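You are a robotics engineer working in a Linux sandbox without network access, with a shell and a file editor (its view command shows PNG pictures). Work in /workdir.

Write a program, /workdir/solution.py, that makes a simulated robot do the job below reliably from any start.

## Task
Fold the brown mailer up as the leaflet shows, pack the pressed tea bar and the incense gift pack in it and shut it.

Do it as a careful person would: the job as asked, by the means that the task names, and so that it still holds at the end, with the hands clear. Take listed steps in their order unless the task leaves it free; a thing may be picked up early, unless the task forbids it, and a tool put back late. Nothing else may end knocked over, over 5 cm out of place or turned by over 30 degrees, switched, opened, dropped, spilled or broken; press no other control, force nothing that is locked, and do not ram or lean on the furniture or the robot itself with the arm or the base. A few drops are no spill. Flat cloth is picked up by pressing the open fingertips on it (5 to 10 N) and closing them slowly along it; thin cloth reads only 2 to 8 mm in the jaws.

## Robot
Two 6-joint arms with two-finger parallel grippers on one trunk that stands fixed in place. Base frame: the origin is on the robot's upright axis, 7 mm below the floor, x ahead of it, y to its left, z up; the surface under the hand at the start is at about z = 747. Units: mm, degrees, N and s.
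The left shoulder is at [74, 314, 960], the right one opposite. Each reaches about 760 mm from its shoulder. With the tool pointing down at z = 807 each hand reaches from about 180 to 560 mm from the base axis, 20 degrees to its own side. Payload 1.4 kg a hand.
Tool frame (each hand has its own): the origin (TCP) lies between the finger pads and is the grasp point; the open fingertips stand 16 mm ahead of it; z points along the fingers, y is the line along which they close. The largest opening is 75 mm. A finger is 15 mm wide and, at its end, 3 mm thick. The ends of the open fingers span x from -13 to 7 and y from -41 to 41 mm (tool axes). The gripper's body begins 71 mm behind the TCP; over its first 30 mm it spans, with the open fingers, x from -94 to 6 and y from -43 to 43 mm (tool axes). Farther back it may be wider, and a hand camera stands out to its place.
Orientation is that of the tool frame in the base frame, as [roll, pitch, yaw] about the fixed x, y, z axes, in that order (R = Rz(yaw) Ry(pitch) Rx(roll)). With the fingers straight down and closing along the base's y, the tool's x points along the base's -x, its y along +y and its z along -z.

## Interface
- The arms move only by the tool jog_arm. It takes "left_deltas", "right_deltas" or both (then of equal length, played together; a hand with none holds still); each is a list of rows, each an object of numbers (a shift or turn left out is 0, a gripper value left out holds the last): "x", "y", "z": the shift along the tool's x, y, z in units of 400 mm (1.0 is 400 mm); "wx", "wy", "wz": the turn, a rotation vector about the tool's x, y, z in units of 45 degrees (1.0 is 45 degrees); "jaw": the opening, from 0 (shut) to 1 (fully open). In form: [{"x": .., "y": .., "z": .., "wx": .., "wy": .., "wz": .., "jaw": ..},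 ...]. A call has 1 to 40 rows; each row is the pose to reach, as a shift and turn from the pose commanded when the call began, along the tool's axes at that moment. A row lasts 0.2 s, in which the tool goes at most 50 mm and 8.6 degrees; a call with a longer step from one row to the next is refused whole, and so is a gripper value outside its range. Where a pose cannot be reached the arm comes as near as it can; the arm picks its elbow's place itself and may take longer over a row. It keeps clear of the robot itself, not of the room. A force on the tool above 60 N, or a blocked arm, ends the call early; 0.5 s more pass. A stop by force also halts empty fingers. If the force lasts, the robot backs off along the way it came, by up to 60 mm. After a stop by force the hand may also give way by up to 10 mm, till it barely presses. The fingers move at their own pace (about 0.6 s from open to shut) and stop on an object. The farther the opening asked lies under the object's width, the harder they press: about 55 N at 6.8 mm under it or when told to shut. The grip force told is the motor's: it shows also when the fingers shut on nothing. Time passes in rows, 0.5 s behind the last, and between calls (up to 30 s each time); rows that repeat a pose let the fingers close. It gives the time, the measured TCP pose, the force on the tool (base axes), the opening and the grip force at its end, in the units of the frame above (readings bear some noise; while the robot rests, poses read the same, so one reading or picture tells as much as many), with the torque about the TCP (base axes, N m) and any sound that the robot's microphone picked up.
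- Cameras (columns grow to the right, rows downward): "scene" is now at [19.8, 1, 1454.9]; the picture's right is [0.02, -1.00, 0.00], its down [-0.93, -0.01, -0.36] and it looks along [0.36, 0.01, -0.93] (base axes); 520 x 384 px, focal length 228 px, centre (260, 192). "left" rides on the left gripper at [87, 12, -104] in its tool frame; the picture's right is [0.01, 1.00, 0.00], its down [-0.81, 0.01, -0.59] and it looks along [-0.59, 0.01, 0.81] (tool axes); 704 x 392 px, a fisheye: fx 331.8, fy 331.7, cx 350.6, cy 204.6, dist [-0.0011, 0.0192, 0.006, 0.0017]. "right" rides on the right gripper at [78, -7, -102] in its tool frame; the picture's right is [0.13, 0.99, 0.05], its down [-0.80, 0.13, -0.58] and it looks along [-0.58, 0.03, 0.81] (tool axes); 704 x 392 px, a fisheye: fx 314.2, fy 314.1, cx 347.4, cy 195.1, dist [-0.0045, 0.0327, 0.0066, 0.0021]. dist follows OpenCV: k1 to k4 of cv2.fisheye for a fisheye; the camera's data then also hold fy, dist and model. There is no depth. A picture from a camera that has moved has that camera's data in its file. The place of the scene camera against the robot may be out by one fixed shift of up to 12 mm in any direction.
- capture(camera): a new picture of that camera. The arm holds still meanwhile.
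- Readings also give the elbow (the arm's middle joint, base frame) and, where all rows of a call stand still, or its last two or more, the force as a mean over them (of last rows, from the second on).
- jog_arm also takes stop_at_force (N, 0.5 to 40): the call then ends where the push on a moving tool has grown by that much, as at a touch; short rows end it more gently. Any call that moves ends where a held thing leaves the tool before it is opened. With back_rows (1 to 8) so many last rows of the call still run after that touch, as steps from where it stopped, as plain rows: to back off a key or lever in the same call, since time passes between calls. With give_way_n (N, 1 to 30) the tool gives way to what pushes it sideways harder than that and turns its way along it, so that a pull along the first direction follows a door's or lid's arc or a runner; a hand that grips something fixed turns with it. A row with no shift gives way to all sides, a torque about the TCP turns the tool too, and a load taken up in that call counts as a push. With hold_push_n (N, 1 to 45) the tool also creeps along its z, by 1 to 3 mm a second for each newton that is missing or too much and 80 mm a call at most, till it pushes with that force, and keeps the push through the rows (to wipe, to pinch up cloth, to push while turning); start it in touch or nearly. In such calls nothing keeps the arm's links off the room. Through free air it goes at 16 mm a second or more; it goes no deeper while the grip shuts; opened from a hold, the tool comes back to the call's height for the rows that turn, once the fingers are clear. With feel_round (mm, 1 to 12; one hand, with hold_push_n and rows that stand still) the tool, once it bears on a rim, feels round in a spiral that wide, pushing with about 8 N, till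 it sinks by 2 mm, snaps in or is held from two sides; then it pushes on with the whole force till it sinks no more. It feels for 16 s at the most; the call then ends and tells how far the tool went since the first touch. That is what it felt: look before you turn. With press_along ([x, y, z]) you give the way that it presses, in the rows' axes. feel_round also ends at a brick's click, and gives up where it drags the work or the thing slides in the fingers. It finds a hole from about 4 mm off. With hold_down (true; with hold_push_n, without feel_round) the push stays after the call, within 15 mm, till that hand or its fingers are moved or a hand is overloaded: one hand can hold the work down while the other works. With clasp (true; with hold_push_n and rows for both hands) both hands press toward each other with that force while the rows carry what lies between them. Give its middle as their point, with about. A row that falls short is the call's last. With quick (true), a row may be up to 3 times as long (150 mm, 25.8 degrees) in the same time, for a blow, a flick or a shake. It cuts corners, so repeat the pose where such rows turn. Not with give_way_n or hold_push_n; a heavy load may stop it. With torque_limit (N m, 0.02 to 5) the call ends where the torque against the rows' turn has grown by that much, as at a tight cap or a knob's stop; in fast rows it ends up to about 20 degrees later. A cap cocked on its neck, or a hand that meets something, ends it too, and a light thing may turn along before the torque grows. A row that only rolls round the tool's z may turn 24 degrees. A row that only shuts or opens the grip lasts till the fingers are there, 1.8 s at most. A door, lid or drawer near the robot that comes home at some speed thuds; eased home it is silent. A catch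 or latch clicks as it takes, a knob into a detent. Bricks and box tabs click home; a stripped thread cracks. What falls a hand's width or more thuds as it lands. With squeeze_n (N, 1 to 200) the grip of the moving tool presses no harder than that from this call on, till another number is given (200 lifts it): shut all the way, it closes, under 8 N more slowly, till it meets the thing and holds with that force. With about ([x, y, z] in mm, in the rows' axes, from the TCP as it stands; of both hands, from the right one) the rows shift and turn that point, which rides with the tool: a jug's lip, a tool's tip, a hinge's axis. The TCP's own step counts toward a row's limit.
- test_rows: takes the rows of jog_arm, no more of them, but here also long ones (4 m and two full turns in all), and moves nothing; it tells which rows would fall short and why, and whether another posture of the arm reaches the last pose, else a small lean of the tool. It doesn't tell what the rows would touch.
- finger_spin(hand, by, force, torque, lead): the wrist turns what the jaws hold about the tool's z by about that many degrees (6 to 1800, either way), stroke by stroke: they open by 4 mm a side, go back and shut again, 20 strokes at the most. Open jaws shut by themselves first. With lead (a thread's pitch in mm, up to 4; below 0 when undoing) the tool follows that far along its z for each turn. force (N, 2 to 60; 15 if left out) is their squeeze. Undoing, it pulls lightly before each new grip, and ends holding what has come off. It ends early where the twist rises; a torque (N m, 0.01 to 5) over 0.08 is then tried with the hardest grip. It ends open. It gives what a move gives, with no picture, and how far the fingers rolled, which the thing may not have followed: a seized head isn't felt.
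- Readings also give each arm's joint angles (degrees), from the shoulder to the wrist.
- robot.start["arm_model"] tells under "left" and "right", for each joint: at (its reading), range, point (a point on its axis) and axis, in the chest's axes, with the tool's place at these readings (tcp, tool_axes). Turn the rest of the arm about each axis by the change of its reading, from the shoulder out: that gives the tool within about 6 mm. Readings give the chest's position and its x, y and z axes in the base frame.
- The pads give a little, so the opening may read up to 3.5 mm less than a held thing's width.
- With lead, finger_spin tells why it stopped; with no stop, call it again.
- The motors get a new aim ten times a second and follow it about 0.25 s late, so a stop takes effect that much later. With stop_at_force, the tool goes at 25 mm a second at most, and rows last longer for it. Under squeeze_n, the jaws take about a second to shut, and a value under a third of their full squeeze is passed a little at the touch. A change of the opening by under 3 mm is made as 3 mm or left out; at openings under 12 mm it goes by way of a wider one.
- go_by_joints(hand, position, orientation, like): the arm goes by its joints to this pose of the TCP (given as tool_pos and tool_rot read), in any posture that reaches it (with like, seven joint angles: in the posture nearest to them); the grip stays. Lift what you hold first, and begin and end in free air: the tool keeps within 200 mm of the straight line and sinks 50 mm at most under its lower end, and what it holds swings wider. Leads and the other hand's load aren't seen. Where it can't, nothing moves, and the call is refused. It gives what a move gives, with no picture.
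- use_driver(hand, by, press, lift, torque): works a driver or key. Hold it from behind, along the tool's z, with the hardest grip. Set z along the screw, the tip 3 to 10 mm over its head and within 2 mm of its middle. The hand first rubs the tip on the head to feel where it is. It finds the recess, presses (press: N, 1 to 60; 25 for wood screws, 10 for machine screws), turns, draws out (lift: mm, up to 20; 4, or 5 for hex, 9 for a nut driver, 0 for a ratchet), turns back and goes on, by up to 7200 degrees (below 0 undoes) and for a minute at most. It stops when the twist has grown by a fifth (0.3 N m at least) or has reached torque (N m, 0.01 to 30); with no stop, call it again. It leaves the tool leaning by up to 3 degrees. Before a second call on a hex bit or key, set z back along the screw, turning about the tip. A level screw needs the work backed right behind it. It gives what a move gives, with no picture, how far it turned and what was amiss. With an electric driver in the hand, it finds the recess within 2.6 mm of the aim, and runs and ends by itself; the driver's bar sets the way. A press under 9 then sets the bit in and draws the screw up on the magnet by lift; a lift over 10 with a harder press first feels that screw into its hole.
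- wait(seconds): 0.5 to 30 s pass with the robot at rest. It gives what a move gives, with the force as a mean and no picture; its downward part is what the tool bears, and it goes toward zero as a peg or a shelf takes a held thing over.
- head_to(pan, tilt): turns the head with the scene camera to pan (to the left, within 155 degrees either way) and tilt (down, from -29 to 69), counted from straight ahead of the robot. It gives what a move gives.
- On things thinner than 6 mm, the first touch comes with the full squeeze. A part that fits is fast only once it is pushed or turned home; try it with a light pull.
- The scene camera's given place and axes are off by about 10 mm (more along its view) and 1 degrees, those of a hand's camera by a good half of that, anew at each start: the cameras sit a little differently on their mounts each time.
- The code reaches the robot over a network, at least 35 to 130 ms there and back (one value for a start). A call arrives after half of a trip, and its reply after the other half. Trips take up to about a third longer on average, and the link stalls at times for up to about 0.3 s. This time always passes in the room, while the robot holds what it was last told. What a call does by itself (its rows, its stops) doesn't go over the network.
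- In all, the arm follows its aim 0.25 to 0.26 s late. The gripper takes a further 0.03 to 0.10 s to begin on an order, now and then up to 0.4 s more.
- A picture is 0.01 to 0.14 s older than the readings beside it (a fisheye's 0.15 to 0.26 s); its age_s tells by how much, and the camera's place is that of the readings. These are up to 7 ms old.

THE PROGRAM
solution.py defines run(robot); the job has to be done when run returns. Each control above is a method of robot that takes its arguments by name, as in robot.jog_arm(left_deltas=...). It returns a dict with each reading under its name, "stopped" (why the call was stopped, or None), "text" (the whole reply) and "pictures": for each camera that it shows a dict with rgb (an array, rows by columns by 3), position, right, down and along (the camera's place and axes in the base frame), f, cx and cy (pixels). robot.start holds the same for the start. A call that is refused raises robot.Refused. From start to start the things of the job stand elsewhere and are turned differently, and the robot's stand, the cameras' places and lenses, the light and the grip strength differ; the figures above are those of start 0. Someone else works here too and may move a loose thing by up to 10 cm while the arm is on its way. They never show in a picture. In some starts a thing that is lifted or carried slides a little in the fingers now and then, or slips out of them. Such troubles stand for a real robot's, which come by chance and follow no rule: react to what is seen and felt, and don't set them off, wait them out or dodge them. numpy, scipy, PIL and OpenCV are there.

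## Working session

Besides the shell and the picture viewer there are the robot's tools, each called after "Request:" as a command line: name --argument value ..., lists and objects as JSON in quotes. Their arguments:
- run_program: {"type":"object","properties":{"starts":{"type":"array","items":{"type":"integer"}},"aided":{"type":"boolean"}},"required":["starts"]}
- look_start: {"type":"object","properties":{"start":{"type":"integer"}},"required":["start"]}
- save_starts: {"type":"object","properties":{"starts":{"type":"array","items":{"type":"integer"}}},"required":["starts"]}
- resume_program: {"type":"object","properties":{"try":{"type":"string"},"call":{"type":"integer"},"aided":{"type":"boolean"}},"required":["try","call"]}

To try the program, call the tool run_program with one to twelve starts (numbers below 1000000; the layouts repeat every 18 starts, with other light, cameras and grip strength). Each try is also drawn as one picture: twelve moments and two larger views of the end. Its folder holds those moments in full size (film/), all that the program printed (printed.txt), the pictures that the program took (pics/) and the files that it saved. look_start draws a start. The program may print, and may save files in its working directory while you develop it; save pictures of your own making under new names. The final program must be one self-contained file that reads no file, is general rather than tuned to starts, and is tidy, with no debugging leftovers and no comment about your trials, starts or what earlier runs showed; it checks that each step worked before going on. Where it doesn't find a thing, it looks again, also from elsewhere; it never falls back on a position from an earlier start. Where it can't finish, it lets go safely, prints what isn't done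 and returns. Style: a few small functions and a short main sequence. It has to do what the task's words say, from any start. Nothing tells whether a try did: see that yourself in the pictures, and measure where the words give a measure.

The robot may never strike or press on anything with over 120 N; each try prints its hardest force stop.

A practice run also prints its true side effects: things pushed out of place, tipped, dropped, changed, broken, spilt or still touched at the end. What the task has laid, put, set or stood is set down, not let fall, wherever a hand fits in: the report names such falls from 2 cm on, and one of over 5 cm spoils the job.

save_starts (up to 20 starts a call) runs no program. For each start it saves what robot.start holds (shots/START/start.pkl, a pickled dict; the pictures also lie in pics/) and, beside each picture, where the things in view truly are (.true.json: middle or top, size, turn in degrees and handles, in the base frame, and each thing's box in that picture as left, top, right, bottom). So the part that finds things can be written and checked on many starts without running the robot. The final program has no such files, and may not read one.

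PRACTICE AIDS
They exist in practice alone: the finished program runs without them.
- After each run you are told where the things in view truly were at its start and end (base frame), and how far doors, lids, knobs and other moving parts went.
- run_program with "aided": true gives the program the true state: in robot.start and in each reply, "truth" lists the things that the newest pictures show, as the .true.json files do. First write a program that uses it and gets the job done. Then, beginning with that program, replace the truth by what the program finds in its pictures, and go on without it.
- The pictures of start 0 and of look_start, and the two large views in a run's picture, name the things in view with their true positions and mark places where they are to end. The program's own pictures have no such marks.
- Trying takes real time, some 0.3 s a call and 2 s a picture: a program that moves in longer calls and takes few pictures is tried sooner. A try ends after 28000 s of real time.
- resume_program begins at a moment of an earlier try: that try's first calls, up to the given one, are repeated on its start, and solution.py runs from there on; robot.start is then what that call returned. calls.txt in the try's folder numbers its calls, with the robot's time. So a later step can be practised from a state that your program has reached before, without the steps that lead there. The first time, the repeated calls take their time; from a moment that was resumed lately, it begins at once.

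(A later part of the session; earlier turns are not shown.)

```bash
cd /workdir && cat src/1_math.py src/2_arm.py src/5_cell.py
```

```text
"""Fold a roll-end mailer from its flat blank, pack two small cartons in it and shut it.

Millimetres, degrees and newtons throughout. The mailer's own axes are u (to its right),
v (toward its lid) and z (up from the table), from the middle of its base.
"""
import itertools
import math
import re
from contextlib import contextmanager
from dataclasses import dataclass, field, replace

import cv2
import numpy as np
from scipy.optimize import least_squares
from scipy.spatial.transform import Rotation

# ---------------------------------------------------------------- geometry

X, Y, Z = np.eye(3)


class Trouble(Exception):
    """A step cannot be done, or did not work."""


def vec(*numbers):
    return np.array(numbers, float)


def norm(v):
    return np.linalg.norm(v, axis=-1)


def unit(v):
    v = np.asarray(v, float)
    return v / (norm(v)[..., None] + 1e-12)


def dot(a, b):
    return (a * b).sum(-1)


def sind(angle):
    return math.sin(math.radians(angle))


def cosd(angle):
    return math.cos(math.radians(angle))


def atan2d(y, x):
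    return math.degrees(math.atan2(y, x))


def wrap(angle, period=360):
    return (angle + period / 2) % period - period / 2


def rot(turn):
    """The matrix of a rotation vector."""
    return cv2.Rodrigues(np.radians(np.asarray(turn, float)))[0]


def turn_of(matrix):
    return Rotation.from_matrix(matrix).as_rotvec(degrees=True)


def axes(fingers, camera):
    """Tool axes from where the fingers point and the side on which the camera rides."""
    z = unit(fingers)
    x = unit(camera - z * dot(z, np.asarray(camera)))
    return np.c_[x, np.cross(z, x), z]


@dataclass(frozen=True)
class Pose:
    """A hand: the point between its fingertips, its axes, its opening, and the force
    and torque (N m, about that point) with which it pushes."""
    p: np.ndarray
    R: np.ndarray
    gap: float = 75.0
    push: np.ndarray = field(default_factory=lambda: np.zeros(6))

    def but(self, shift=0.0, **changes):
        return replace(self, p=self.p + shift, **changes)

    def pushing(self, force, point):
        return self.but(push=self.push + np.r_[force, np.cross(point - self.p, force) / 1000])

    def toward(self, other, share):
        return Pose(self.p + share * (other.p - self.p),
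                    self.R @ rot(share * turn_of(self.R.T @ other.R)),
                    self.gap + share * (other.gap - self.gap),
                    self.push + share * (other.push - self.push))

    def steps_to(self, other, shift, turn):
        return math.ceil(max(norm(other.p - self.p) / shift,
                             norm(turn_of(self.R.T @ other.R)) / turn, 1))


# ---------------------------------------------------------------- arms

TIP = 16.0
DOWN = axes(-Z, -X)
LIMITS = vec((-148, -88, 16, -88, 2, -118), (173, 118, 175, 88, 178, 118))
MOTOR_GIVE = np.degrees(1 / vec(80, 80, 80, 10, 10, 10))  # degrees per N m, shown by the readings
LINK_GIVE = vec(0, 0, 0, 0.8, 0.8, 0.8)  # degrees per N m, not shown by them
FRICTION = vec(0.25, 0.78, 0.6, 0.45, 0.47, 0.42)  # how far a motor trails its command
PLAY = vec(0.2, 0, 0, 0, 0, 0)  # how far a link trails its motor
# Likely sizes of an arm's errors: its joint zeros, and the shift and tilt of its shoulder.
ARM_DOUBT = vec(0.6, 0.6, 0.6, 2.5, 2.5, 2.5, 8, 4, 0.5, 0.6, 0.6)


class Arm:
    """One arm: its kinematics, its calibration and what it was last told."""

    def __init__(self, name, side):
        self.name, self.side = name, side
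        self.shoulder = vec(60, 300 * side, 960)
        self.errors = np.zeros(len(ARM_DOUBT))
        self.way = np.zeros(6)
        self.mount = self.aim = self.command = self.read = None
        self.adrift = False

    def chain(self, q):
        """The joints' places and axes, and the tool's place and axes."""
        side = self.side
        swing = rot(-side * q[0] * Z)
        across = swing[:, 1]
        upper = self.shoulder + 20 * swing[:, 0]
        elbow = upper + swing @ rot(q[1] * Y) @ vec(0, 0, 264)
        wrist = elbow + swing @ rot((q[1] + q[2] - 90) * Y) @ vec(245, 0, 60)
        pitch = swing @ rot((q[1] + q[2] + q[3] - 180) * Y)
        hand = wrist - 74 * pitch[:, 2]
        tool = pitch @ rot(side * (q[4] - 90) * X) @ rot(side * q[5] * Z) @ DOWN
        places = vec(self.shoulder, upper, elbow, wrist, hand, hand)
        spindles = vec(-side * Z, across, across, across, side * pitch[:, 0], -side * tool[:, 2])
        return places, spindles, hand + tool @ vec(44, 0, 166.3 + TIP), tool

    def nominal(self, q):
        return Pose(*self.chain(q)[2:])

    def solve(self, pose):
        """The nominal joint angles of a pose; out of reach, they lie outside the limits."""
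        hand = pose.p - pose.R @ vec(44, 0, 166.3 + TIP) - self.shoulder
        swing = atan2d(hand[1], hand[0])
        rest = Rotation.from_matrix(rot(-swing * Z) @ pose.R @ DOWN.T)
        pitch, lean, roll = rest.as_euler('YXZ', degrees=True)
        out, up = norm(hand[:2]) - 20 + 74 * sind(pitch), hand[2] + 74 * cosd(pitch)
        upper, fore = 264.0, 252.24
        stretch = (out ** 2 + up ** 2 - upper ** 2 - fore ** 2) / (2 * upper * fore)
        bend = math.degrees(math.acos(min(stretch, 1)))
        lift = atan2d(out, up) - atan2d(fore * sind(bend), upper + fore * cosd(bend))
        elbow = bend + 13.76 - 300 * max(stretch - 1, 0)
        return vec(-self.side * swing, lift, elbow, pitch + 180 - lift - elbow,
                   90 + self.side * lean, self.side * roll)

    def torques(self, q, push):
        """The joints' torques from the hand's weight, and those needed for a push."""
        places, spindles, tip, tool = self.chain(q)

        def of(point, force):
            return dot(spindles, np.cross(point - places, force)) / 1000
        weight = of(tip + tool @ vec(-35, 0, -111), -8.8 * Z) + of(places[4], -7.0 * Z)
        return weight, of(tip, push[:3]) + spindles @ push[3:]

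    def true_pose(self, q, way, push=np.zeros(6), errors=None):
        """Where the hand really is at these motor readings."""
        errors = self.errors if errors is None else errors
        weight, load = self.torques(q, push)
        pose = self.nominal(q + errors[:6] + LINK_GIVE * (weight - load) - PLAY * way)
        tilt = rot(vec(*errors[9:], 0))
        return Pose(self.shoulder + errors[6:9] + tilt @ (pose.p - self.shoulder), tilt @ pose.R)

    def links(self, pose):
        """The angles at which the links bring the hand really to a pose."""
        tilt = rot(vec(*self.errors[9:], 0)).T
        place = self.shoulder + tilt @ (pose.p - self.shoulder - self.errors[6:9])
        return self.solve(Pose(place, tilt @ pose.R)) - self.errors[:6]

    def nearest(self, pose):
        """The same, but a pose that is too far away is drawn in at its height."""
        inward = unit((self.shoulder - pose.p) * (1, 1, 0))
        for by in range(0, 200, 3):
            q = self.links(pose.but(by * inward))
            if q[2] > 27 and q[3] < 87:
                break
        return q

    def margin(self, *poses):
        """How many degrees the poses leave to the nearest joint limit, or to a stretched elbow."""
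        q = np.array([self.links(pose) for pose in poses])
        return min((q - LIMITS[0]).min(), (LIMITS[1] - q).min(), q[:, 2].min() - 35)

    def motors(self, q, way, push):
        """The motors' commands with which the links come to rest at q, pushing so."""
        weight, load = self.torques(q, push)
        return q + LINK_GIVE * (load - weight) + MOTOR_GIVE * load + (FRICTION + PLAY) * way

    def order(self, q, way, aim):
        """The same as a pose to command."""
        q = self.motors(q, way, aim.push)
        if abs(q - q.clip(*LIMITS)).max() > 8:
            raise Trouble(f'the {self.name} hand cannot reach {aim.p.round()}')
        return self.nominal(q.clip(*LIMITS)).but(gap=aim.gap)

    @property
    def pose(self):
        pose = self.true_pose(self.solve(self.read), self.way, self.aim.push)
        return pose.but(gap=self.read.gap)


def rows_for(start, orders):
    """The rows of jog_arm that lead from a commanded pose through further ones."""
    rows = []
    for order in orders:
        shift = start.R.T @ (order.p - start.p - TIP * (order.R - start.R)[:, 2])
        numbers = [*shift / 400, *turn_of(start.R.T @ order.R) / 45, np.clip(order.gap / 75, 0, 1)]
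        rows.append(dict(zip(('x', 'y', 'z', 'wx', 'wy', 'wz', 'jaw'), map(float, numbers))))
    return rows


class Rig:
    """Both arms, moved along paths of true poses."""

    def __init__(self, robot):
        self.robot, self.clicks = robot, 0
        self.left, self.right = self.arms = Arm('left', 1), Arm('right', -1)
        self.note(robot.wait(seconds=0.5))
        for arm in self.arms:
            arm.command = arm.aim = arm.read

    def note(self, reply):
        self.reply = reply
        self.clicks += reply['text'].count('click')
        for arm in self.arms:
            tool = Rotation.from_euler('xyz', reply[arm.name + '_tool_rot'], degrees=True).as_matrix()
            arm.read = Pose(reply[arm.name + '_tool_pos'] + TIP * tool[:, 2], tool,
                            reply[arm.name + '_finger_gap'])

    def wait(self, seconds):
        self.note(self.robot.wait(seconds=seconds))

    def send(self, rows, **options):
        """Command rows of {arm: pose}. Card that gives way in the jaws ends a call and slackens
        both arms; they are then brought back to their commands and go on."""
        while rows:
            fine, last = [], {arm: arm.command for arm in self.arms}
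            for row in rows:
                parts = max(last[arm].steps_to(pose, 46, 8.4) for arm, pose in row.items())
                fine += [last | {arm: last[arm].toward(pose, (k + 1) / parts) for arm, pose in row.items()}
                         for k in range(parts)]
                last = last | row
            moving, done = list(rows[0]), min(len(fine), 40)
            self.note(self.robot.jog_arm(**options, **{
                arm.name + '_deltas': rows_for(arm.command, [row[arm] for row in fine[:done]]) for arm in moving}))
            short = re.search(r'short by [1-9]', self.reply['text'])
            why = self.reply['stopped'] or ('a hand fell short' if short else '')
            for arm in self.arms:
                arm.command = arm.read.but(gap=fine[done - 1][arm].gap) if why else fine[done - 1][arm]
                arm.adrift |= bool(why)
            if 'left the tool' in why:
                row = re.search(r'row (\d+)', self.reply['text'])
                moving, done = self.arms, (int(row[1]) if row else done) - 1
            elif why:
                for arm in self.arms:
                    arm.aim = arm.pose.but(gap=arm.command.gap)
                raise Trouble(why)
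            rows = [{arm: row[arm] for arm in moving} for row in fine[done:]]

    def play(self, tracks, rest=0, **options):
        """Play tracks of (link angles, aim), one pair a row."""
        orders = {arm: [] for arm in tracks}
        for arm, track in tracks.items():
            before = arm.nearest(arm.aim)
            for q, aim in track + track[-1:] * rest:
                arm.way, before = np.clip(arm.way + (q - before) / 0.1, -1, 1), q
                orders[arm].append(arm.order(q, arm.way, aim))
        self.send([dict(zip(orders, row)) for row in zip(*orders.values())], **options)
        for arm, track in tracks.items():
            arm.aim = track[-1][1]

    def move(self, paths, speed=30, turn=6, **options):
        """Move hands in straight lines through their poses, at so many mm and degrees a row."""
        paths = {arm: path if isinstance(path, list) else [path] for arm, path in paths.items()}
        tracks, at = {arm: [] for arm in paths}, {arm: arm.aim for arm in paths}
        for leg in range(max(map(len, paths.values()))):
            goals = {arm: path[min(leg, len(path) - 1)] for arm, path in paths.items()}
            count = max(max(at[arm].steps_to(goal, speed, turn),
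                            math.ceil(norm(goal.push - at[arm].push) / 6),
                            math.ceil(abs(goal.gap - at[arm].gap) / min(2 * speed, 25)))
                        for arm, goal in goals.items())
            for arm, goal in goals.items():
                aims = [at[arm].toward(goal, (k + 1) / count) for k in range(count)]
                tracks[arm] += [(arm.nearest(aim), aim) for aim in aims]
            at = goals
        self.play(tracks, **options)

    def grip(self, arm, gap, squeeze=200.0):
        """Open or shut the jaws where the hand is."""
        self.play({arm: [(arm.nearest(arm.aim), arm.aim.but(gap=gap))]}, rest=4, squeeze_n=squeeze)

    def follow(self, stages, limit=math.inf, **options):
        """Move hands through stages of {arm: pose}, aiming past each by as much as they fall short."""
        leads = dict.fromkeys(self.arms, 0.0)
        for stage in stages:
            for _ in range(3):
                self.move({arm: pose.but(leads[arm]) for arm, pose in stage.items()}, **options)
                misses = {arm: pose.p - arm.pose.p for arm, pose in stage.items()}
                leads |= {arm: (leads[arm] + 0.7 * miss).clip(-18, 18) for arm, miss in misses.items()}
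                worst = norm(list(misses.values())).max()
                if worst < 3.5:
                    break
            if worst > limit:
                raise Trouble('the card does not give way')

    def swing(self, goals, **options):
        """Move hands through free air, each joint evenly."""
        for arm in goals:
            if arm.adrift:
                self.anchor(arm)
        ends = {arm: (arm.nearest(arm.aim), arm.nearest(goal)) for arm, goal in goals.items()}
        count = math.ceil(max(max(abs(b - a).max() / 6, 2) for a, b in ends.values()))
        self.play({arm: [(q, goals[arm]) for q in np.linspace(a, b, count + 1)[1:]]
                   for arm, (a, b) in ends.items()}, **options)

    def anchor(self, arm):
        """After a move that was cut short, give the arm a known command again."""
        pose = arm.nominal(arm.solve(arm.read).clip(LIMITS[0] + 3, LIMITS[1] - 3))
        try:
            self.note(self.robot.go_by_joints(
                hand=arm.name, position=(pose.p - TIP * pose.R[:, 2]).tolist(),
                orientation=Rotation.from_matrix(pose.R).as_euler('xyz', degrees=True).tolist(),
                like=self.reply[arm.name + '_joint angles']))
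        except self.robot.Refused:
            return
        arm.command, arm.adrift = pose.but(gap=arm.aim.gap), False
        arm.aim = arm.pose.but(gap=arm.aim.gap)


# ---------------------------------------------------------------- seeing and calibrating

CLEAR = 960.0  # a height at which the hands pass over the table
HEAD_TILT = 62


class Cell(Rig):
    """The robot with what it knows of the table and the mailer."""

    def __init__(self, robot):
        super().__init__(robot)
        self.box, self.head, self.table = Mailer((400, 0, 740), 0), None, None
        self.surveys = []
        self.turning_place = self.work_place = None

    def arm_on(self, side):
        """The arm on the mailer's right (1) or left (-1), with its lid away from the robot."""
        return self.right if side > 0 else self.left

    def other(self, arm):
        return self.left if arm is self.right else self.right

    def view(self, arm=None):
        """A new picture from a hand, or from the head."""
        name = arm.name if arm else 'scene'
        view = View(self.robot.capture(camera=name)['pictures'][name])
        if arm is None:
            view.eye, view.axes, view.tones = self.head or (view.eye, view.axes, None)
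            view.pivot, view.doubt = vec(380, 0, 740), vec(0.7, 0.7, 0.7, 0.3, 0.3, 0.1)
            view.hide(block((0, 172), (-420, 420), (830, 892)))
        elif arm.mount:
            self.place_view(view, arm, arm.pose)
        else:
            return view
        if self.table:
            view.on_table = cv2.fillPoly(0 * view.on_table, [view.project(self.table.outline).astype(np.int32)], 1)
        for other in self.arms:
            parts = hand_parts(other.pose) + arm_parts(other, other.pose)
            for part in parts[:3] if other is arm else parts:
                view.hide(part)
        return view

    @staticmethod
    def place_view(view, arm, pose):
        view.eye, view.axes = pose.p + pose.R @ arm.mount[0], pose.R @ arm.mount[1]
        view.pivot, view.doubt = pose.p, vec(1.5, 1.5, 1.0, 0.3, 0.3, 0.3)

    def rest_pose(self, arm):
        return Pose(vec(250, 400 * arm.side, CLEAR), DOWN)

    def park(self, *arms):
        """Take hands straight up and then out to their sides."""
        arms = arms or self.arms
        self.move({arm: arm.aim.but(Z * max(CLEAR - 60 - arm.aim.p[2], 0)) for arm in arms})
        self.swing({arm: self.rest_pose(arm) for arm in arms}, rest=1)

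    @contextmanager
    def mishaps(self):
        """Where something goes wrong within, give the move up and back off."""
        try:
            yield
        except (Trouble, self.robot.Refused) as mishap:
            say('MISHAP', mishap)  #DEV
            print('Backing off:', mishap)
            self.back_off()

    def back_off(self):
        """Set down what is carried, let go and draw both hands back along their fingers."""
        for arm in self.arms:
            try:
                if arm.aim.gap == 0 and arm.read.gap > 25 and arm.aim.p[2] > self.box.origin[2] + 25:
                    self.withdraw([arm])
                    self.move({arm: arm.aim.but((self.box.origin + 9 - arm.aim.p) * Z)}, speed=10)
                pose = arm.aim.but(push=np.zeros(6), gap=min(arm.read.gap + 8, 75))
                away = 70 * (pose.p[2] < CLEAR - 40) * unit(Z - 2 * pose.R[:, 2])
                self.move({arm: pose.but(Z)}, rest=4)
                self.move({arm: pose.but(away + Z)}, speed=12, squeeze_n=200)
            except (Trouble, self.robot.Refused):
                self.anchor(arm)

    def off_leaflet(self, arm, pose):
        """How far a hand and its wrist stay from the leaflet, which leans back."""
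        points = np.vstack(hand_parts(pose) + arm_parts(arm, pose)[2:])
        return at_place(self.table.to_leaflet, points - 0.3 * (points - self.box.origin)[:, 2:] * X).min()

    def aside(self, arm, pose):
        """Much the same pose out at the arm's own side of the mailer, where it can turn freely."""
        _, y, z = pose.p - self.box.origin
        if arm.side * y > 160:
            return pose
        for back in range(0, 100, 20):
            q = arm.nearest(pose.but(vec(-back, 200 * arm.side - y, max(80 - z, 0))))
            outside = arm.true_pose(q.clip(LIMITS[0] + 5, LIMITS[1] - 5), 0).but(gap=pose.gap)
            if self.off_leaflet(arm, outside) > 25:
                break
        return outside

    def withdraw(self, arms):
        poses = {arm: self.aside(arm, arm.aim) for arm in arms}
        if any(pose is not arm.aim for arm, pose in poses.items()):
            self.move(poses)

    def approach(self, goals):
        """Bring hands in from their sides."""
        self.withdraw(goals)
        self.swing({arm: self.aside(arm, goal) for arm, goal in goals.items()})
        if any(goal is not arm.aim for arm, goal in goals.items()):
            self.move(goals)
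        self.check()

    def check(self):
        """Make sure that the mailer still lies as last seen."""
        if missing(self.view(), self.box) > 1800:
            raise Trouble('the mailer has moved')

    def glance(self, arm, folds):
        """Follow a small shift of the mailer, from where the hands are."""
        box = self.box.folded(folds)
        count, _ = fit(box, [self.view(), self.view(arm)], doubts(8, 2, others=3))
        say('  glance', count, box.origin - self.box.origin, box.angle['base'], box.angle['front'], box.angle['back'])  #DEV
        if count > 120:
            self.box = box

    def lookout(self, arm, ahead, aside, up):
        """A pose from which a hand sees the mailer from its own side."""
        x, y, z = self.box.at(0, 20, up) + aside * arm.side * Y
        far_out = max(abs(y) - 360, 0)
        return Pose(vec(np.clip(x, 330, 440) + ahead - far_out / 2, y, z),
                    rot(-15 * arm.side * X) @ axes(-Z, vec(-far_out, 400 * arm.side, 0)))

    def look(self, expected=()):
        """See where the mailer lies and how it is folded, from other places where that fails."""
        self.withdraw(self.arms)
        for ahead, aside, up, turns in ((10, 280, 150, 40), (-50, 310, 210, 180), (40, 340, 180, 180)):
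            self.swing({arm: self.lookout(arm, ahead, aside, up) for arm in self.arms}, rest=2)
            views = [self.view(), *map(self.view, self.arms)]
            seen = estimate(views, self.box, dict(expected), range(-turns, turns + 1, 4))
            if seen:
                self.box = seen
                return
        raise Trouble('the mailer cannot be made out')

    def find_blank(self):
        """Find the flat blank with the head, turning it where that fails. Gives how far it has moved."""
        for pan in (None, -25, 25):
            if pan:
                self.note(self.robot.head_to(pan=pan, tilt=HEAD_TILT))
                self.head = None
            view, before = self.view(), self.box.outline()
            score, found = search_place(view, self.box, range(-180, 180, 4))
            if score > 0.42:
                fit(found, [view], doubts(20, 5, height=0 if self.head else 15))
                self.box = found
                return norm(view.project(before) - view.project(found.outline())).max() * 800 / view.lens['f']
        raise Trouble('the flat blank is not in sight')

    def survey(self, looks):
        """Look at the flat blank from several poses, and learn the arms' and cameras' errors."""
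        shots, middle = [], self.box.at(0, 30, 0)
        for arm in self.arms:
            for ahead, aside, up, fingers, camera in looks:
                flip = vec(1, arm.side, 1)
                place = vec(np.clip(middle[0] + ahead, 290, 460), middle[1] + aside * arm.side, middle[2] + up)
                pose = Pose(place, axes(flip * fingers, flip * camera))
                while arm.margin(pose) < 5 and pose.p[1] * arm.side < 250:
                    pose = pose.but(15 * arm.side * Y)
                if arm.margin(pose) >= 5:
                    self.swing({arm: pose}, rest=2)
                    shots.append((arm, self.view(arm), arm.read, arm.way, arm.pose))
            self.park(arm)
        if self.find_blank() > 12:
            return self.survey(looks)
        for arm in self.arms:
            if not arm.mount:
                self.learn_mount(arm, [shot for shot in shots if shot[0] is arm])
        sightings = []
        for arm, view, read, way, pose in shots:
            self.place_view(view, arm, pose)
            for part in hand_parts(pose)[:3]:
                view.hide(part)
            view.pivot, view.doubt = view.eye, vec(12, 12, 10, 3, 3, 3)
            if fit(self.box, [view], doubts(), (60, 45, 30, 20, 12, 8, 5, 3, 3))[0] > 70:
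                tool = view.axes @ arm.mount[1].T
                tip = view.eye - tool @ arm.mount[0] - self.box.origin
                sightings.append((arm, arm.solve(read), way, Pose(tip @ self.box.axes, self.box.axes.T @ tool)))
        self.surveys.append((np.r_[self.box.origin[:2], self.box.angle['base']], sightings))
        self.calibrate()

    @staticmethod
    def learn_mount(arm, shots):
        _, first, read, _, _ = shots[0]
        view = View(first.lens | {'rgb': np.mean([shot[1].rgb for shot in shots], 0)})
        view.eye, view.axes = (view.eye - read.p) @ read.R, read.R.T @ view.axes
        arm.mount = find_mount(view, read.gap)

    def calibrate(self):
        """Fit the arms' errors, the table's height and the blank's places to all sightings."""
        count = len(ARM_DOUBT)

        def misses(unknowns):
            errors = dict(zip(self.arms, unknowns[:2 * count].reshape(2, -1) * ARM_DOUBT))
            result = [unknowns[:2 * count]]
            for (x, y, yaw), (_, sightings) in zip(unknowns[2 * count + 1:].reshape(-1, 3), self.surveys):
                blank = Mailer((x, y, unknowns[2 * count]), yaw)
                for arm, q, way, seen in sightings:
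                    pose, seen = arm.true_pose(q, way, errors=errors[arm]), blank.hand(seen.p, seen.R)
                    result += [(pose.p - seen.p + 25 * (pose.R - seen.R)[:, 2]) / vec(1.6, 1.6, 0.8),
                               turn_of(pose.R @ seen.R.T) / 0.35]
            return np.concatenate(result)
        start = np.concatenate([np.zeros(2 * count), self.box.origin[2:]] + [place for place, _ in self.surveys])
        unknowns = least_squares(misses, start, loss='soft_l1', f_scale=2.5, x_scale='jac', max_nfev=12).x
        self.misses = misses(unknowns)  #DEV
        for arm, errors in zip(self.arms, unknowns[:2 * count].reshape(2, -1) * ARM_DOUBT):
            arm.errors = errors
            arm.aim = arm.pose.but(gap=arm.aim.gap)
        self.box = Mailer((*unknowns[-3:-1], unknowns[2 * count]), unknowns[-1])
        self.head = None
        view = self.view()
        view.pivot, view.doubt = view.eye, vec(10, 10, 14, 1, 1, 1)
        fit(self.box, [view], doubts(), (45, 30, 20, 12, 6, 4, 3))
        self.head = view.eye, view.axes, view.tones


# Where the hands look at the blank from: ahead, to their own side, up; fingers and camera.
FIRST_LOOKS = (
    (-30, 130, 150, (0.1, -0.3, -1), (-1, 0, 0)),
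    (0, 60, 110, (0.3, 0.2, -1), (-0.3, 1, 0)),
    (40, 30, 110, (-0.3, -0.1, -1), (-1, -1, 0)),
)
MORE_LOOKS = (
    (-40, 150, 80, (0, -1, -1), (-1, 0, 0)),
    (70, 60, 90, (0.2, -0.3, -1), (0, 1, 0)),
    (-110, -20, 80, (-0.5, -0.3, -1), (0, 1, 0)),
    (-20, -60, 80, (0, 0, -1), (-1, 0, 0)),
    (-60, 120, 80, (0.2, 0.4, -1), (-1, -1.5, 0)),
)
```

```bash
cd /workdir && cat src/7_goods.py src/8_job.py; cat dev/t16.py; cat dev/full.py; cat mk; diff tmp/src_ctx7/6_moves.py src/6_moves.py | head -90
```

```text
# ---------------------------------------------------------------- handling the cartons

GENTLY = 12.0  # the squeeze on a carton


def see_good(cell, name):
    """Find a carton with the head, or else with the hands' cameras from several places."""
    cell.park()
    good = find_good(cell.view(), name, cell.box.origin[2])
    for x, y, camera in ((300, 400, -X), (360, 400, -Y), (400, 200, -X), (340, 250, Y)):
        if good:
            break
        flips = {arm: vec(1, arm.side, 1) for arm in cell.arms}
        cell.swing({arm: Pose(flip * (x, y, CLEAR - 40), axes(-Z, flip * camera)) for arm, flip in flips.items()}, rest=1)
        seen = [find_good(cell.view(arm), name, cell.box.origin[2]) for arm in (None, *cell.arms)]
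        good = max(filter(None, seen), key=lambda each: each.length * each.width, default=None)
    if not good:
        raise Trouble(f'the {name} is not in sight')
    return good


def taking(good, lean):
    """The open hand astride a carton, with its camera toward the carton's way."""
    tool = rot(lean * np.cross(Z, good.way)) @ axes(-Z, good.way)
    return Pose(good.middle + (7 + abs(lean) / 15) * Z, tool)


def viewing(good, lean):
    pose = taking(good, lean)
    return pose.but(pose.R @ vec(35, 0, -80))


def best_grasp(cell, good, arms):
    """The arm, the carton's way round and the hand's lean for taking it."""
    def worth(arm, good, lean):
        space = min(room(cell, arm, taking(good, lean)), room(cell, arm, viewing(good, lean)) + 7, 8)
        return space - abs(lean) / 8 + arm.side * good.middle[1] / 100 - good.way[0] / 2
    return max(itertools.product(arms, (good, replace(good, way=-good.way)), (0, 15, -15, 30, -30)),
               key=lambda option: worth(*option))


def see_again(cell, arm, name, before):
    good = find_good(cell.view(arm), name, before.middle[2])
    say('   closer', good)  #DEV
    if not good:
        raise Trouble(f'the {name} is not where it was')
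    return replace(good, way=good.way * np.sign(good.way @ before.way))


def draw_near(cell, arm, good):
    """Rake a carton that lies crosswise out of reach toward the robot."""
    across = np.cross(Z, good.way)
    inward = across * np.sign(across @ (arm.shoulder - good.middle))
    pose = taking(replace(good, way=inward), 38).but(gap=40)
    cell.swing({arm: pose.but(70 * Z)})
    cell.move({arm: [pose.but(by * inward + up * Z) for by, up in ((-56, 35), (-56, 0), (50, 0), (42, 60))]}, speed=10)


def pick(cell, name):
    """Take a carton by its sides and lift it a little. Gives the arm and the lean of its hand."""
    arm, good, lean = best_grasp(cell, see_good(cell, name), cell.arms)
    if arm.margin(taking(good, lean)) < 0 and norm((good.middle - arm.shoulder)[:2]) > 400:
        draw_near(cell, arm, good)
        arm, good, lean = best_grasp(cell, see_good(cell, name), cell.arms)
    for _ in range(4):
        say('pick', name, arm.name, good, lean, room(cell, arm, taking(good, lean)))  #DEV
        cell.swing({arm: viewing(good, lean)}, rest=2)
        before, good = good, see_again(cell, arm, name, good)
        if norm(good.middle - before.middle) < 12 and good.way @ before.way > cosd(12):
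            break
        arm, good, lean = best_grasp(cell, good, [arm])
    else:
        raise Trouble(f'the {name} cannot be made out')
    cell.move({arm: [taking(good, lean).but(30 * Z), taking(good, lean)]}, speed=10)
    cell.grip(arm, 0, GENTLY)
    still_held(arm, name)
    held = see_again(cell, arm, name, good)
    if abs((held.middle - good.middle) @ good.way - (held.length - good.length) / 2) > 16:
        raise Trouble(f'the {name} is not held by its middle')
    cell.move({arm: arm.aim.but(22 * Z)}, speed=10)
    return arm, lean


def still_held(arm, name):
    say('   gap', arm.read.gap)  #DEV
    if not 25 < arm.read.gap < 60:
        raise Trouble(f'the {name} is not in the hand')


def set_down(cell, arm, name, path):
    """Lower a carton along a path, open the fingers a little and go back the same way."""
    still_held(arm, name)
    cell.move({arm: [pose.but(gap=0) for pose in path]}, speed=10)
    still_held(arm, name)
    gap = arm.read.gap + 8
    cell.move({arm: arm.aim.but(Z, gap=gap)}, speed=30, rest=4)
    cell.move({arm: [pose.but(gap=gap) for pose in path[-2::-1]]}, speed=12, squeeze_n=200)


def put_aside(cell, name, arm, lean, busy):
    """Lay a carton where it is out of the way and easy to take again."""
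    table, other = cell.table, find_good(cell.view(), TEA if name == INCENSE else INCENSE, cell.box.origin[2])
    needs = [(table.to_edge, 80), (table.to_leaflet, 130), (busy, 135), (2 * GROUND[..., 0], 2 * 336)]
    if other:
        needs.append((norm(GROUND - other.middle[:2]), 150))
    place = table.place_near((390, 410 * arm.side), *needs)
    poses = [taking(Good(vec(*place, cell.box.origin[2]), rot(turn * Z) @ -X, 0, 0), lean) for turn in (0, 45, -45, 90, -90)]
    pose = max(poses, key=lambda each: min(room(cell, arm, each, each.but(50 * Z)), 6))
    say('aside', pose.p, pose.R[:, 0])  #DEV
    cell.swing({arm: pose.but(25 * Z, gap=0)})
    set_down(cell, arm, name, [pose.but(25 * Z), pose.but(-Z)])


def lay_in(cell, name, arm):
    """Lay a carton along the tray: the tea against the back wall, the incense in front of it."""
    box, width = cell.box, arm.read.gap
    forward, path = ((12, ((-8, 98), (0, 50), (34 - width / 2, 12))) if name == TEA else
                     (-2, ((-24, 90), (-24, 60), (-3.5 - width / 2, 9))))

    def at(v, z, aside=-15):
        return box.hand(vec(-arm.side * aside, v, z), rot(forward * X) @ axes(-Z, -arm.side * X))
    cell.swing({arm: at(path[0][0], 35, 210)})
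    for aside in (200, 110, -15):
        still_held(arm, name)
        cell.move({arm: at(*path[0], aside)}, speed=20)
        cell.check()
    set_down(cell, arm, name, [at(*point) for point in path])
    if name == TEA:
        shift = ((16 - width, 80), (22 - width, 11), (51 - width, 11), (16 - width, 85))
        cell.move({arm: [at(*point) for point in shift]}, speed=8)
    cell.move({arm: arm.aim.but(box.axes @ vec(-200 * arm.side, -20, 20))})


# ---------------------------------------------------------------- the job

def get_ready(cell):
    """Find the blank, calibrate on it, and choose where to turn it and where to work on it."""
    cell.note(cell.robot.head_to(pan=0, tilt=HEAD_TILT))
    cell.park()
    cell.find_blank()
    cell.survey(FIRST_LOOKS + MORE_LOOKS)
    table = cell.table = Table(cell.view(), cell.box)
    central, off_beam = (-abs(GROUND[..., 1]), -24), (2 * GROUND[..., 0], 2 * 384)
    for_wrists = cv2.erode(table.to_leaflet, np.ones((300 // CELL, 1))), 200
    cell.turning_place = table.place_near((385, 0), central, (table.to_edge, 125), (table.to_leaflet, RADIUS + 20))
    cell.work_place = table.place_near((396, 0), central, (table.to_edge, 85), off_beam, for_wrists) + (MIDDLE[1], 0)
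    say('places', cell.turning_place, cell.work_place)  #DEV


def make_room(cell):
    """Move the cartons aside if they lie where the blank or the hands will pass."""
    box, sideways = cell.box, cell.box.placed(cell.turning_place, 180 * round(cell.box.angle['base'] / 180))
    busy = footprint(*way_to(box, cell.turning_place, cell.turning_place, sideways.angle['base']),
                     *way_to(sideways, cell.turning_place, cell.work_place, AWAY))
    for name in (TEA, INCENSE):
        for _ in range(TRIES):
            if at_place(busy, see_good(cell, name).middle) > 110:
                break
            with cell.mishaps():
                put_aside(cell, name, *pick(cell, name), busy)
    cell.park()
    cell.look()


def fold(cell, move, expected, yaw=None, slack=12):
    """Make a move until the creases are seen to stand about as expected."""
    for attempt in range(TRIES + 1):
        if all(cell.box.angle[name] > angle - slack - 3 * max(attempt - 1, 0) for name, angle in expected.items()):
            return
        if attempt == TRIES:
            raise Trouble('the card does not stay folded')
        if yaw is not None:
            carry(cell, yaw)
        with cell.mishaps():
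            move(cell)
        cell.look(expected)


def fold_front_and_back(cell):
    sideways = 180 * round(cell.box.angle['base'] / 180)
    fold(cell, pry_front, {'front': 27})
    fold(cell, raise_front, {'front': 62}, slack=16)
    mark(cell, 'front')  #DEV
    fold(cell, overfold_front, {'front': 82}, sideways)
    mark(cell, 'side')  #DEV
    fold(cell, raise_back, {'back': 60}, sideways, slack=16)
    fold(cell, overfold_back, {'front': 86, 'back': 79}, sideways, slack=7)
    mark(cell, 'back')  #DEV


def fold_ears(cell, sides=(1, -1)):
    def move(cell):
        hold(cell, cell.arm_on(-side), vec(-35 * side, -24, BOARD), leaning(cell.box, -side * X, 20, 12))
        for name in ('back ear', 'front ear'):
            if cell.box.angle[name, side] < 78:
                fold_ear(cell, name, side)
        let_go(cell, cell.arm_on(-side))
    for side in sides:
        fold(cell, move, {('back ear', side): 86, ('front ear', side): 86}, AWAY)


def rolled(side):
    return dict.fromkeys([('outer', side), ('top', side), ('inner', side), 'front', 'back'], 90)


def close_side(cell, side):
    """Roll a raised side flap in and press it home, while the other hand holds the other side."""
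    box, arm, holder = cell.box, cell.arm_on(side), cell.arm_on(-side)
    first = box.angle['outer', -side] < 82
    cell.approach({arm: Hinge(box, ('outer', side), -10, forward=15).behind(22, 115, 0, 60)})
    (press_ears if first else press_home)(cell, -side)
    cell.glance(arm, {'front': 87, 'back': 84})
    if box.angle['outer', side] < 82:
        bend_side(cell, side)
        if first:
            cell.move({holder: holder.aim.but(-Z, gap=26)}, speed=2)
        roll_side(cell, side)
        sink_tabs(cell, side)
        cell.box = cell.box.folded(rolled(side))
    press_home(cell, side)
    let_go(cell, arm, holder)


def close_sides(cell):
    mark(cell, 'ears')  #DEV
    for side in (1, -1):
        for _ in range(TRIES):
            if cell.box.angle['outer', side] < 20:
                fold_ears(cell, [side])
            fold(cell, lambda cell: raise_side(cell, side), {('outer', side): 52}, AWAY, slack=20)
            carry(cell, AWAY)
            clicks = cell.clicks
            with cell.mishaps():
                close_side(cell, side)
            cell.look(rolled(side))
            if cell.clicks > clicks and cell.box.angle['outer', side] > 82:
                break
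        else:
            raise Trouble('the tabs of a side wall do not go into their slots')
        mark(cell, 'side%d' % side)  #DEV


def pack(cell, name):
    for _ in range(TRIES + 2):
        carry(cell, AWAY, slack=1.5)
        with cell.mishaps():
            arm, lean = pick(cell, name)
            if lean:
                put_aside(cell, name, arm, lean, footprint(cell.box))
                continue
            lay_in(cell, name, arm)
        cell.look()
        place = (see_good(cell, name).middle - cell.box.origin) @ cell.box.axes
        say('packed at', place)  #DEV
        if abs(place[0]) < 60 and abs(place[1]) < 45:
            mark(cell, name[:3])  #DEV
            return
    raise Trouble(f'the {name} is not in the mailer')


def fold_wings_and_tuck(cell):
    def wing(cell):
        press_home(cell, -side)
        fold_wing(cell, side)
        let_go(cell, cell.arm_on(-side))
    for side in (1, -1):
        fold(cell, wing, {('wing', side): 89}, AWAY, slack=4.5)
    mark(cell, 'wings')  #DEV
    fold(cell, fold_tuck, {'tuck': 54}, AWAY, slack=20)
    mark(cell, 'tuck')  #DEV


def shut(cell):
    def move(cell):
        if cell.box.angle['lid'] < 35:
            fold_wings_and_tuck(cell)
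            carry(cell, AWAY, slack=2)
        shut_lid(cell)
    fold(cell, move, {'lid': 91, 'tuck': 88}, slack=6)


STEPS = (
    ('find the blank', get_ready),
    ('make room for it', make_room),
    ('fold up the front and back walls', fold_front_and_back),
    ('fold in the ears', fold_ears),
    ('roll the side walls over them', close_sides),
    (f'pack the {TEA}', lambda cell: pack(cell, TEA)),
    (f'pack the {INCENSE}', lambda cell: pack(cell, INCENSE)),
    ('fold the wings and the tuck flap', fold_wings_and_tuck),
    ('shut the lid', shut),
)


def run(robot):
    cell = Cell(robot)
    for done, (_, step) in enumerate(STEPS):
        try:
            step(cell)
        except (Trouble, robot.Refused) as trouble:
            print(f'Stopped: {trouble}. Not done:', '; '.join(name for name, _ in STEPS[done:]))
            cell.back_off()
            break
    with cell.mishaps():
        cell.park()
def trial(c):
    LOUD.add('pry')
    fold(c, pry_front, {'front': 27}); fold(c, raise_front, {'front': 62}, slack=16); mark(c, 'front')
    fold(c, overfold_front, {'front': 82}, 0); mark(c, 'side'); fold(c, raise_back, {'back': 60}, 0, slack=16)
def trial(c):
    steps(c); c.park(); c.wait(20); snap(c,'s')
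#!/usr/bin/env python3
# mk final | mk EXP [RUNDIR STATE]
import sys,glob,base64,zlib,pickle,os
os.chdir('/workdir')
s=''.join(open(f).read() for f in sorted(glob.glob('src/*.py')))
open('tmp/core.py','w').write(s)
if sys.argv[1]=='final': s=''.join(l for l in s.splitlines(True) if '#DEV' not in l)
else:
    st=None
    if len(sys.argv)>2:
        d=glob.glob('runs/%s*'%sys.argv[2])[0];b=open(f'{d}/state_{sys.argv[3]}.pkl','rb').read();st=base64.b64encode(zlib.compress(b));print('resume',d[5:],pickle.loads(b)['n'])
    s+=open('dev/hooks.py').read()+f'STATE = {st}\n'+open(f'dev/{sys.argv[1]}.py').read()
compile(s,'solution.py','exec');open('solution.py','w').write(s)
4a5
> TRIES = 4
44c45,63
< def pry(cell, arm, hinge, tilt=30, strokes=1):
---
> def poise(cell, arm, hinge, back):
>     """Rock the pressing hand until its outer fingertip only grazes the table. Gives that tilt."""
>     way, spindle, tilt = cell.box.axes @ hinge.way, cell.box.axes @ hinge.spindle, 0.0
> 
>     def outer_share():
>         return 0.5 + 12.5 * (cell.reply[arm.name + '_torque'] @ spindle) / max(cell.reply[arm.name + '_force'][2], 10)
>     cell.move({arm: hinge.spanning(back=back, press=26, edge=(0, -4))}, speed=2)
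>     for step in (-0.5, 0.4):
>         for _ in range(8):
>             in_air = outer_share() < 0.15 and arm.pose.R[:, 2] @ way > sind(-1)
>             say('   poise', tilt, round(outer_share(), 2), 57.3 * (arm.pose.R[:, 2] @ way))  #DEV
>             if not (in_air if step < 0 else outer_share() > 0.4):
>                 break
>             tilt += step
>             cell.move({arm: hinge.spanning(tilt, back=back, press=26, edge=(0, -4))})
>     return tilt
> 
> 
> def pry(cell, arm, hinge, most=30, strokes=1):
48d66
<     cell.move({arm: [span(back=67 - wide, up=up) for up in (15, -1)]}, speed=10)
50,51c68,70
<         cell.move({arm: [span(back=67 - wide, press=26, edge=(0, -4)),
<                          span(gap=wide + 7, back=6, press=28, edge=(4, -4))]}, speed=2)
---
>         cell.move({arm: [span(back=67 - wide, up=up) for up in (12, 0)]}, speed=10)
>         level = poise(cell, arm, hinge, 67 - wide)
>         cell.move({arm: span(level, wide + 7, 6, press=28, edge=(4, -4))}, speed=2)
53c72
<         for stage in ((7, 32, (5, 1)), (15, 32, (5, 2)), (tilt, 32, (0, 3))), ((tilt / 2, 28, (0, 0)),):
---
>         for stage in ((7, 32, (5, 1)), (15, 32, (5, 2)), (most, 32, (0, 3))), ((most / 2, 28, (0, 0)),):
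55,56c74,76
<                 cell.move({arm: [span(angle, wide + 6, press=press, edge=edge).but(gap=0)
<                                  for angle, press, edge in stage]}, turn=4, rest=15)
---
>                 cell.move({arm: [span(tilt, wide + 6, press=press, edge=edge).but(gap=0)
>                                  for tilt, press, edge in stage]}, turn=2.5, rest=15)
>         slipped = arm.read.gap < wide - 12
58,59c78,81
<         cell.move({arm: [arm.aim.but(push=np.zeros(6)), span(back=67 - wide, up=5)]}, speed=6)
<     cell.move({arm: span(back=67 - wide, up=75)})
---
>         cell.move({arm: [arm.aim.but(up * Z, push=np.zeros(6)) for up in (0, 6)]}, speed=6)
>         if slipped:
>             break
>     cell.move({arm: [span(back=67 - wide, up=up) for up in (15, 75)]}, speed=15)
132a155,158
> def as_told(arm, pose):
>     return arm.nominal(arm.motors(arm.links(pose), 0, pose.push)).but(gap=pose.gap)
> 
> 
134,136c160,162
<     """How much the poses leave to the joints' limits, the table and the robot's cross beam."""
<     orders = [arm.nominal(arm.motors(arm.links(pose), 0, pose.push)) for pose in poses]
<     real, told = (np.vstack([part for pose in each for part in hand_parts(pose)[2:]]) for each in (poses, orders))
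---
>     """How much the poses leave to the joints' limits, the table, the leaflet and the robot's cross beam."""
>     real, told = (np.vstack([part for pose in each for part in hand_parts(pose)[2:]])
>                   for each in (poses, [as_told(arm, pose) for pose in poses]))
137a164
>                min(cell.off_leaflet(arm, pose) for pose in poses) - 4,
140a168,178
> def extents(arm, *poses):
>     """How far each piece of the arm extends in many directions, as it stands and as it is told."""
>     ways = unit(block(*[range(-2, 3)] * 3))
>     return np.array([(part @ ways.T).max(0) for pose in poses for each in (pose, as_told(arm, pose))
>                      for part in hand_parts(each) + arm_parts(arm, each)[1:]])
> 
> 
> def gap_between(one, other):
>     return -(one[:, None] + other[:, ::-1]).min(2).max()
> 
> 
149c187
<     """Push the flat blank by the edge of a side flap, so that its front wall comes within reach."""
---
>     """Push the flat blank by an edge, so that its front wall comes within reach and turns sideways."""
152,153c190,194
<     def pushing(point, way, distance, up=0.0, force=0.0):
<         return box.hand(point + distance * way + up * Z, axes(-Z, camera), push=force * (0.5 * way - Z))
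---
>     def stroke(point, way, distance):
>         arm = cell.left if box.at(*point)[1] > 0 else cell.right
>         tool = axes(-Z, box.axes.T @ vec(-0.3, arm.side, 0))
```

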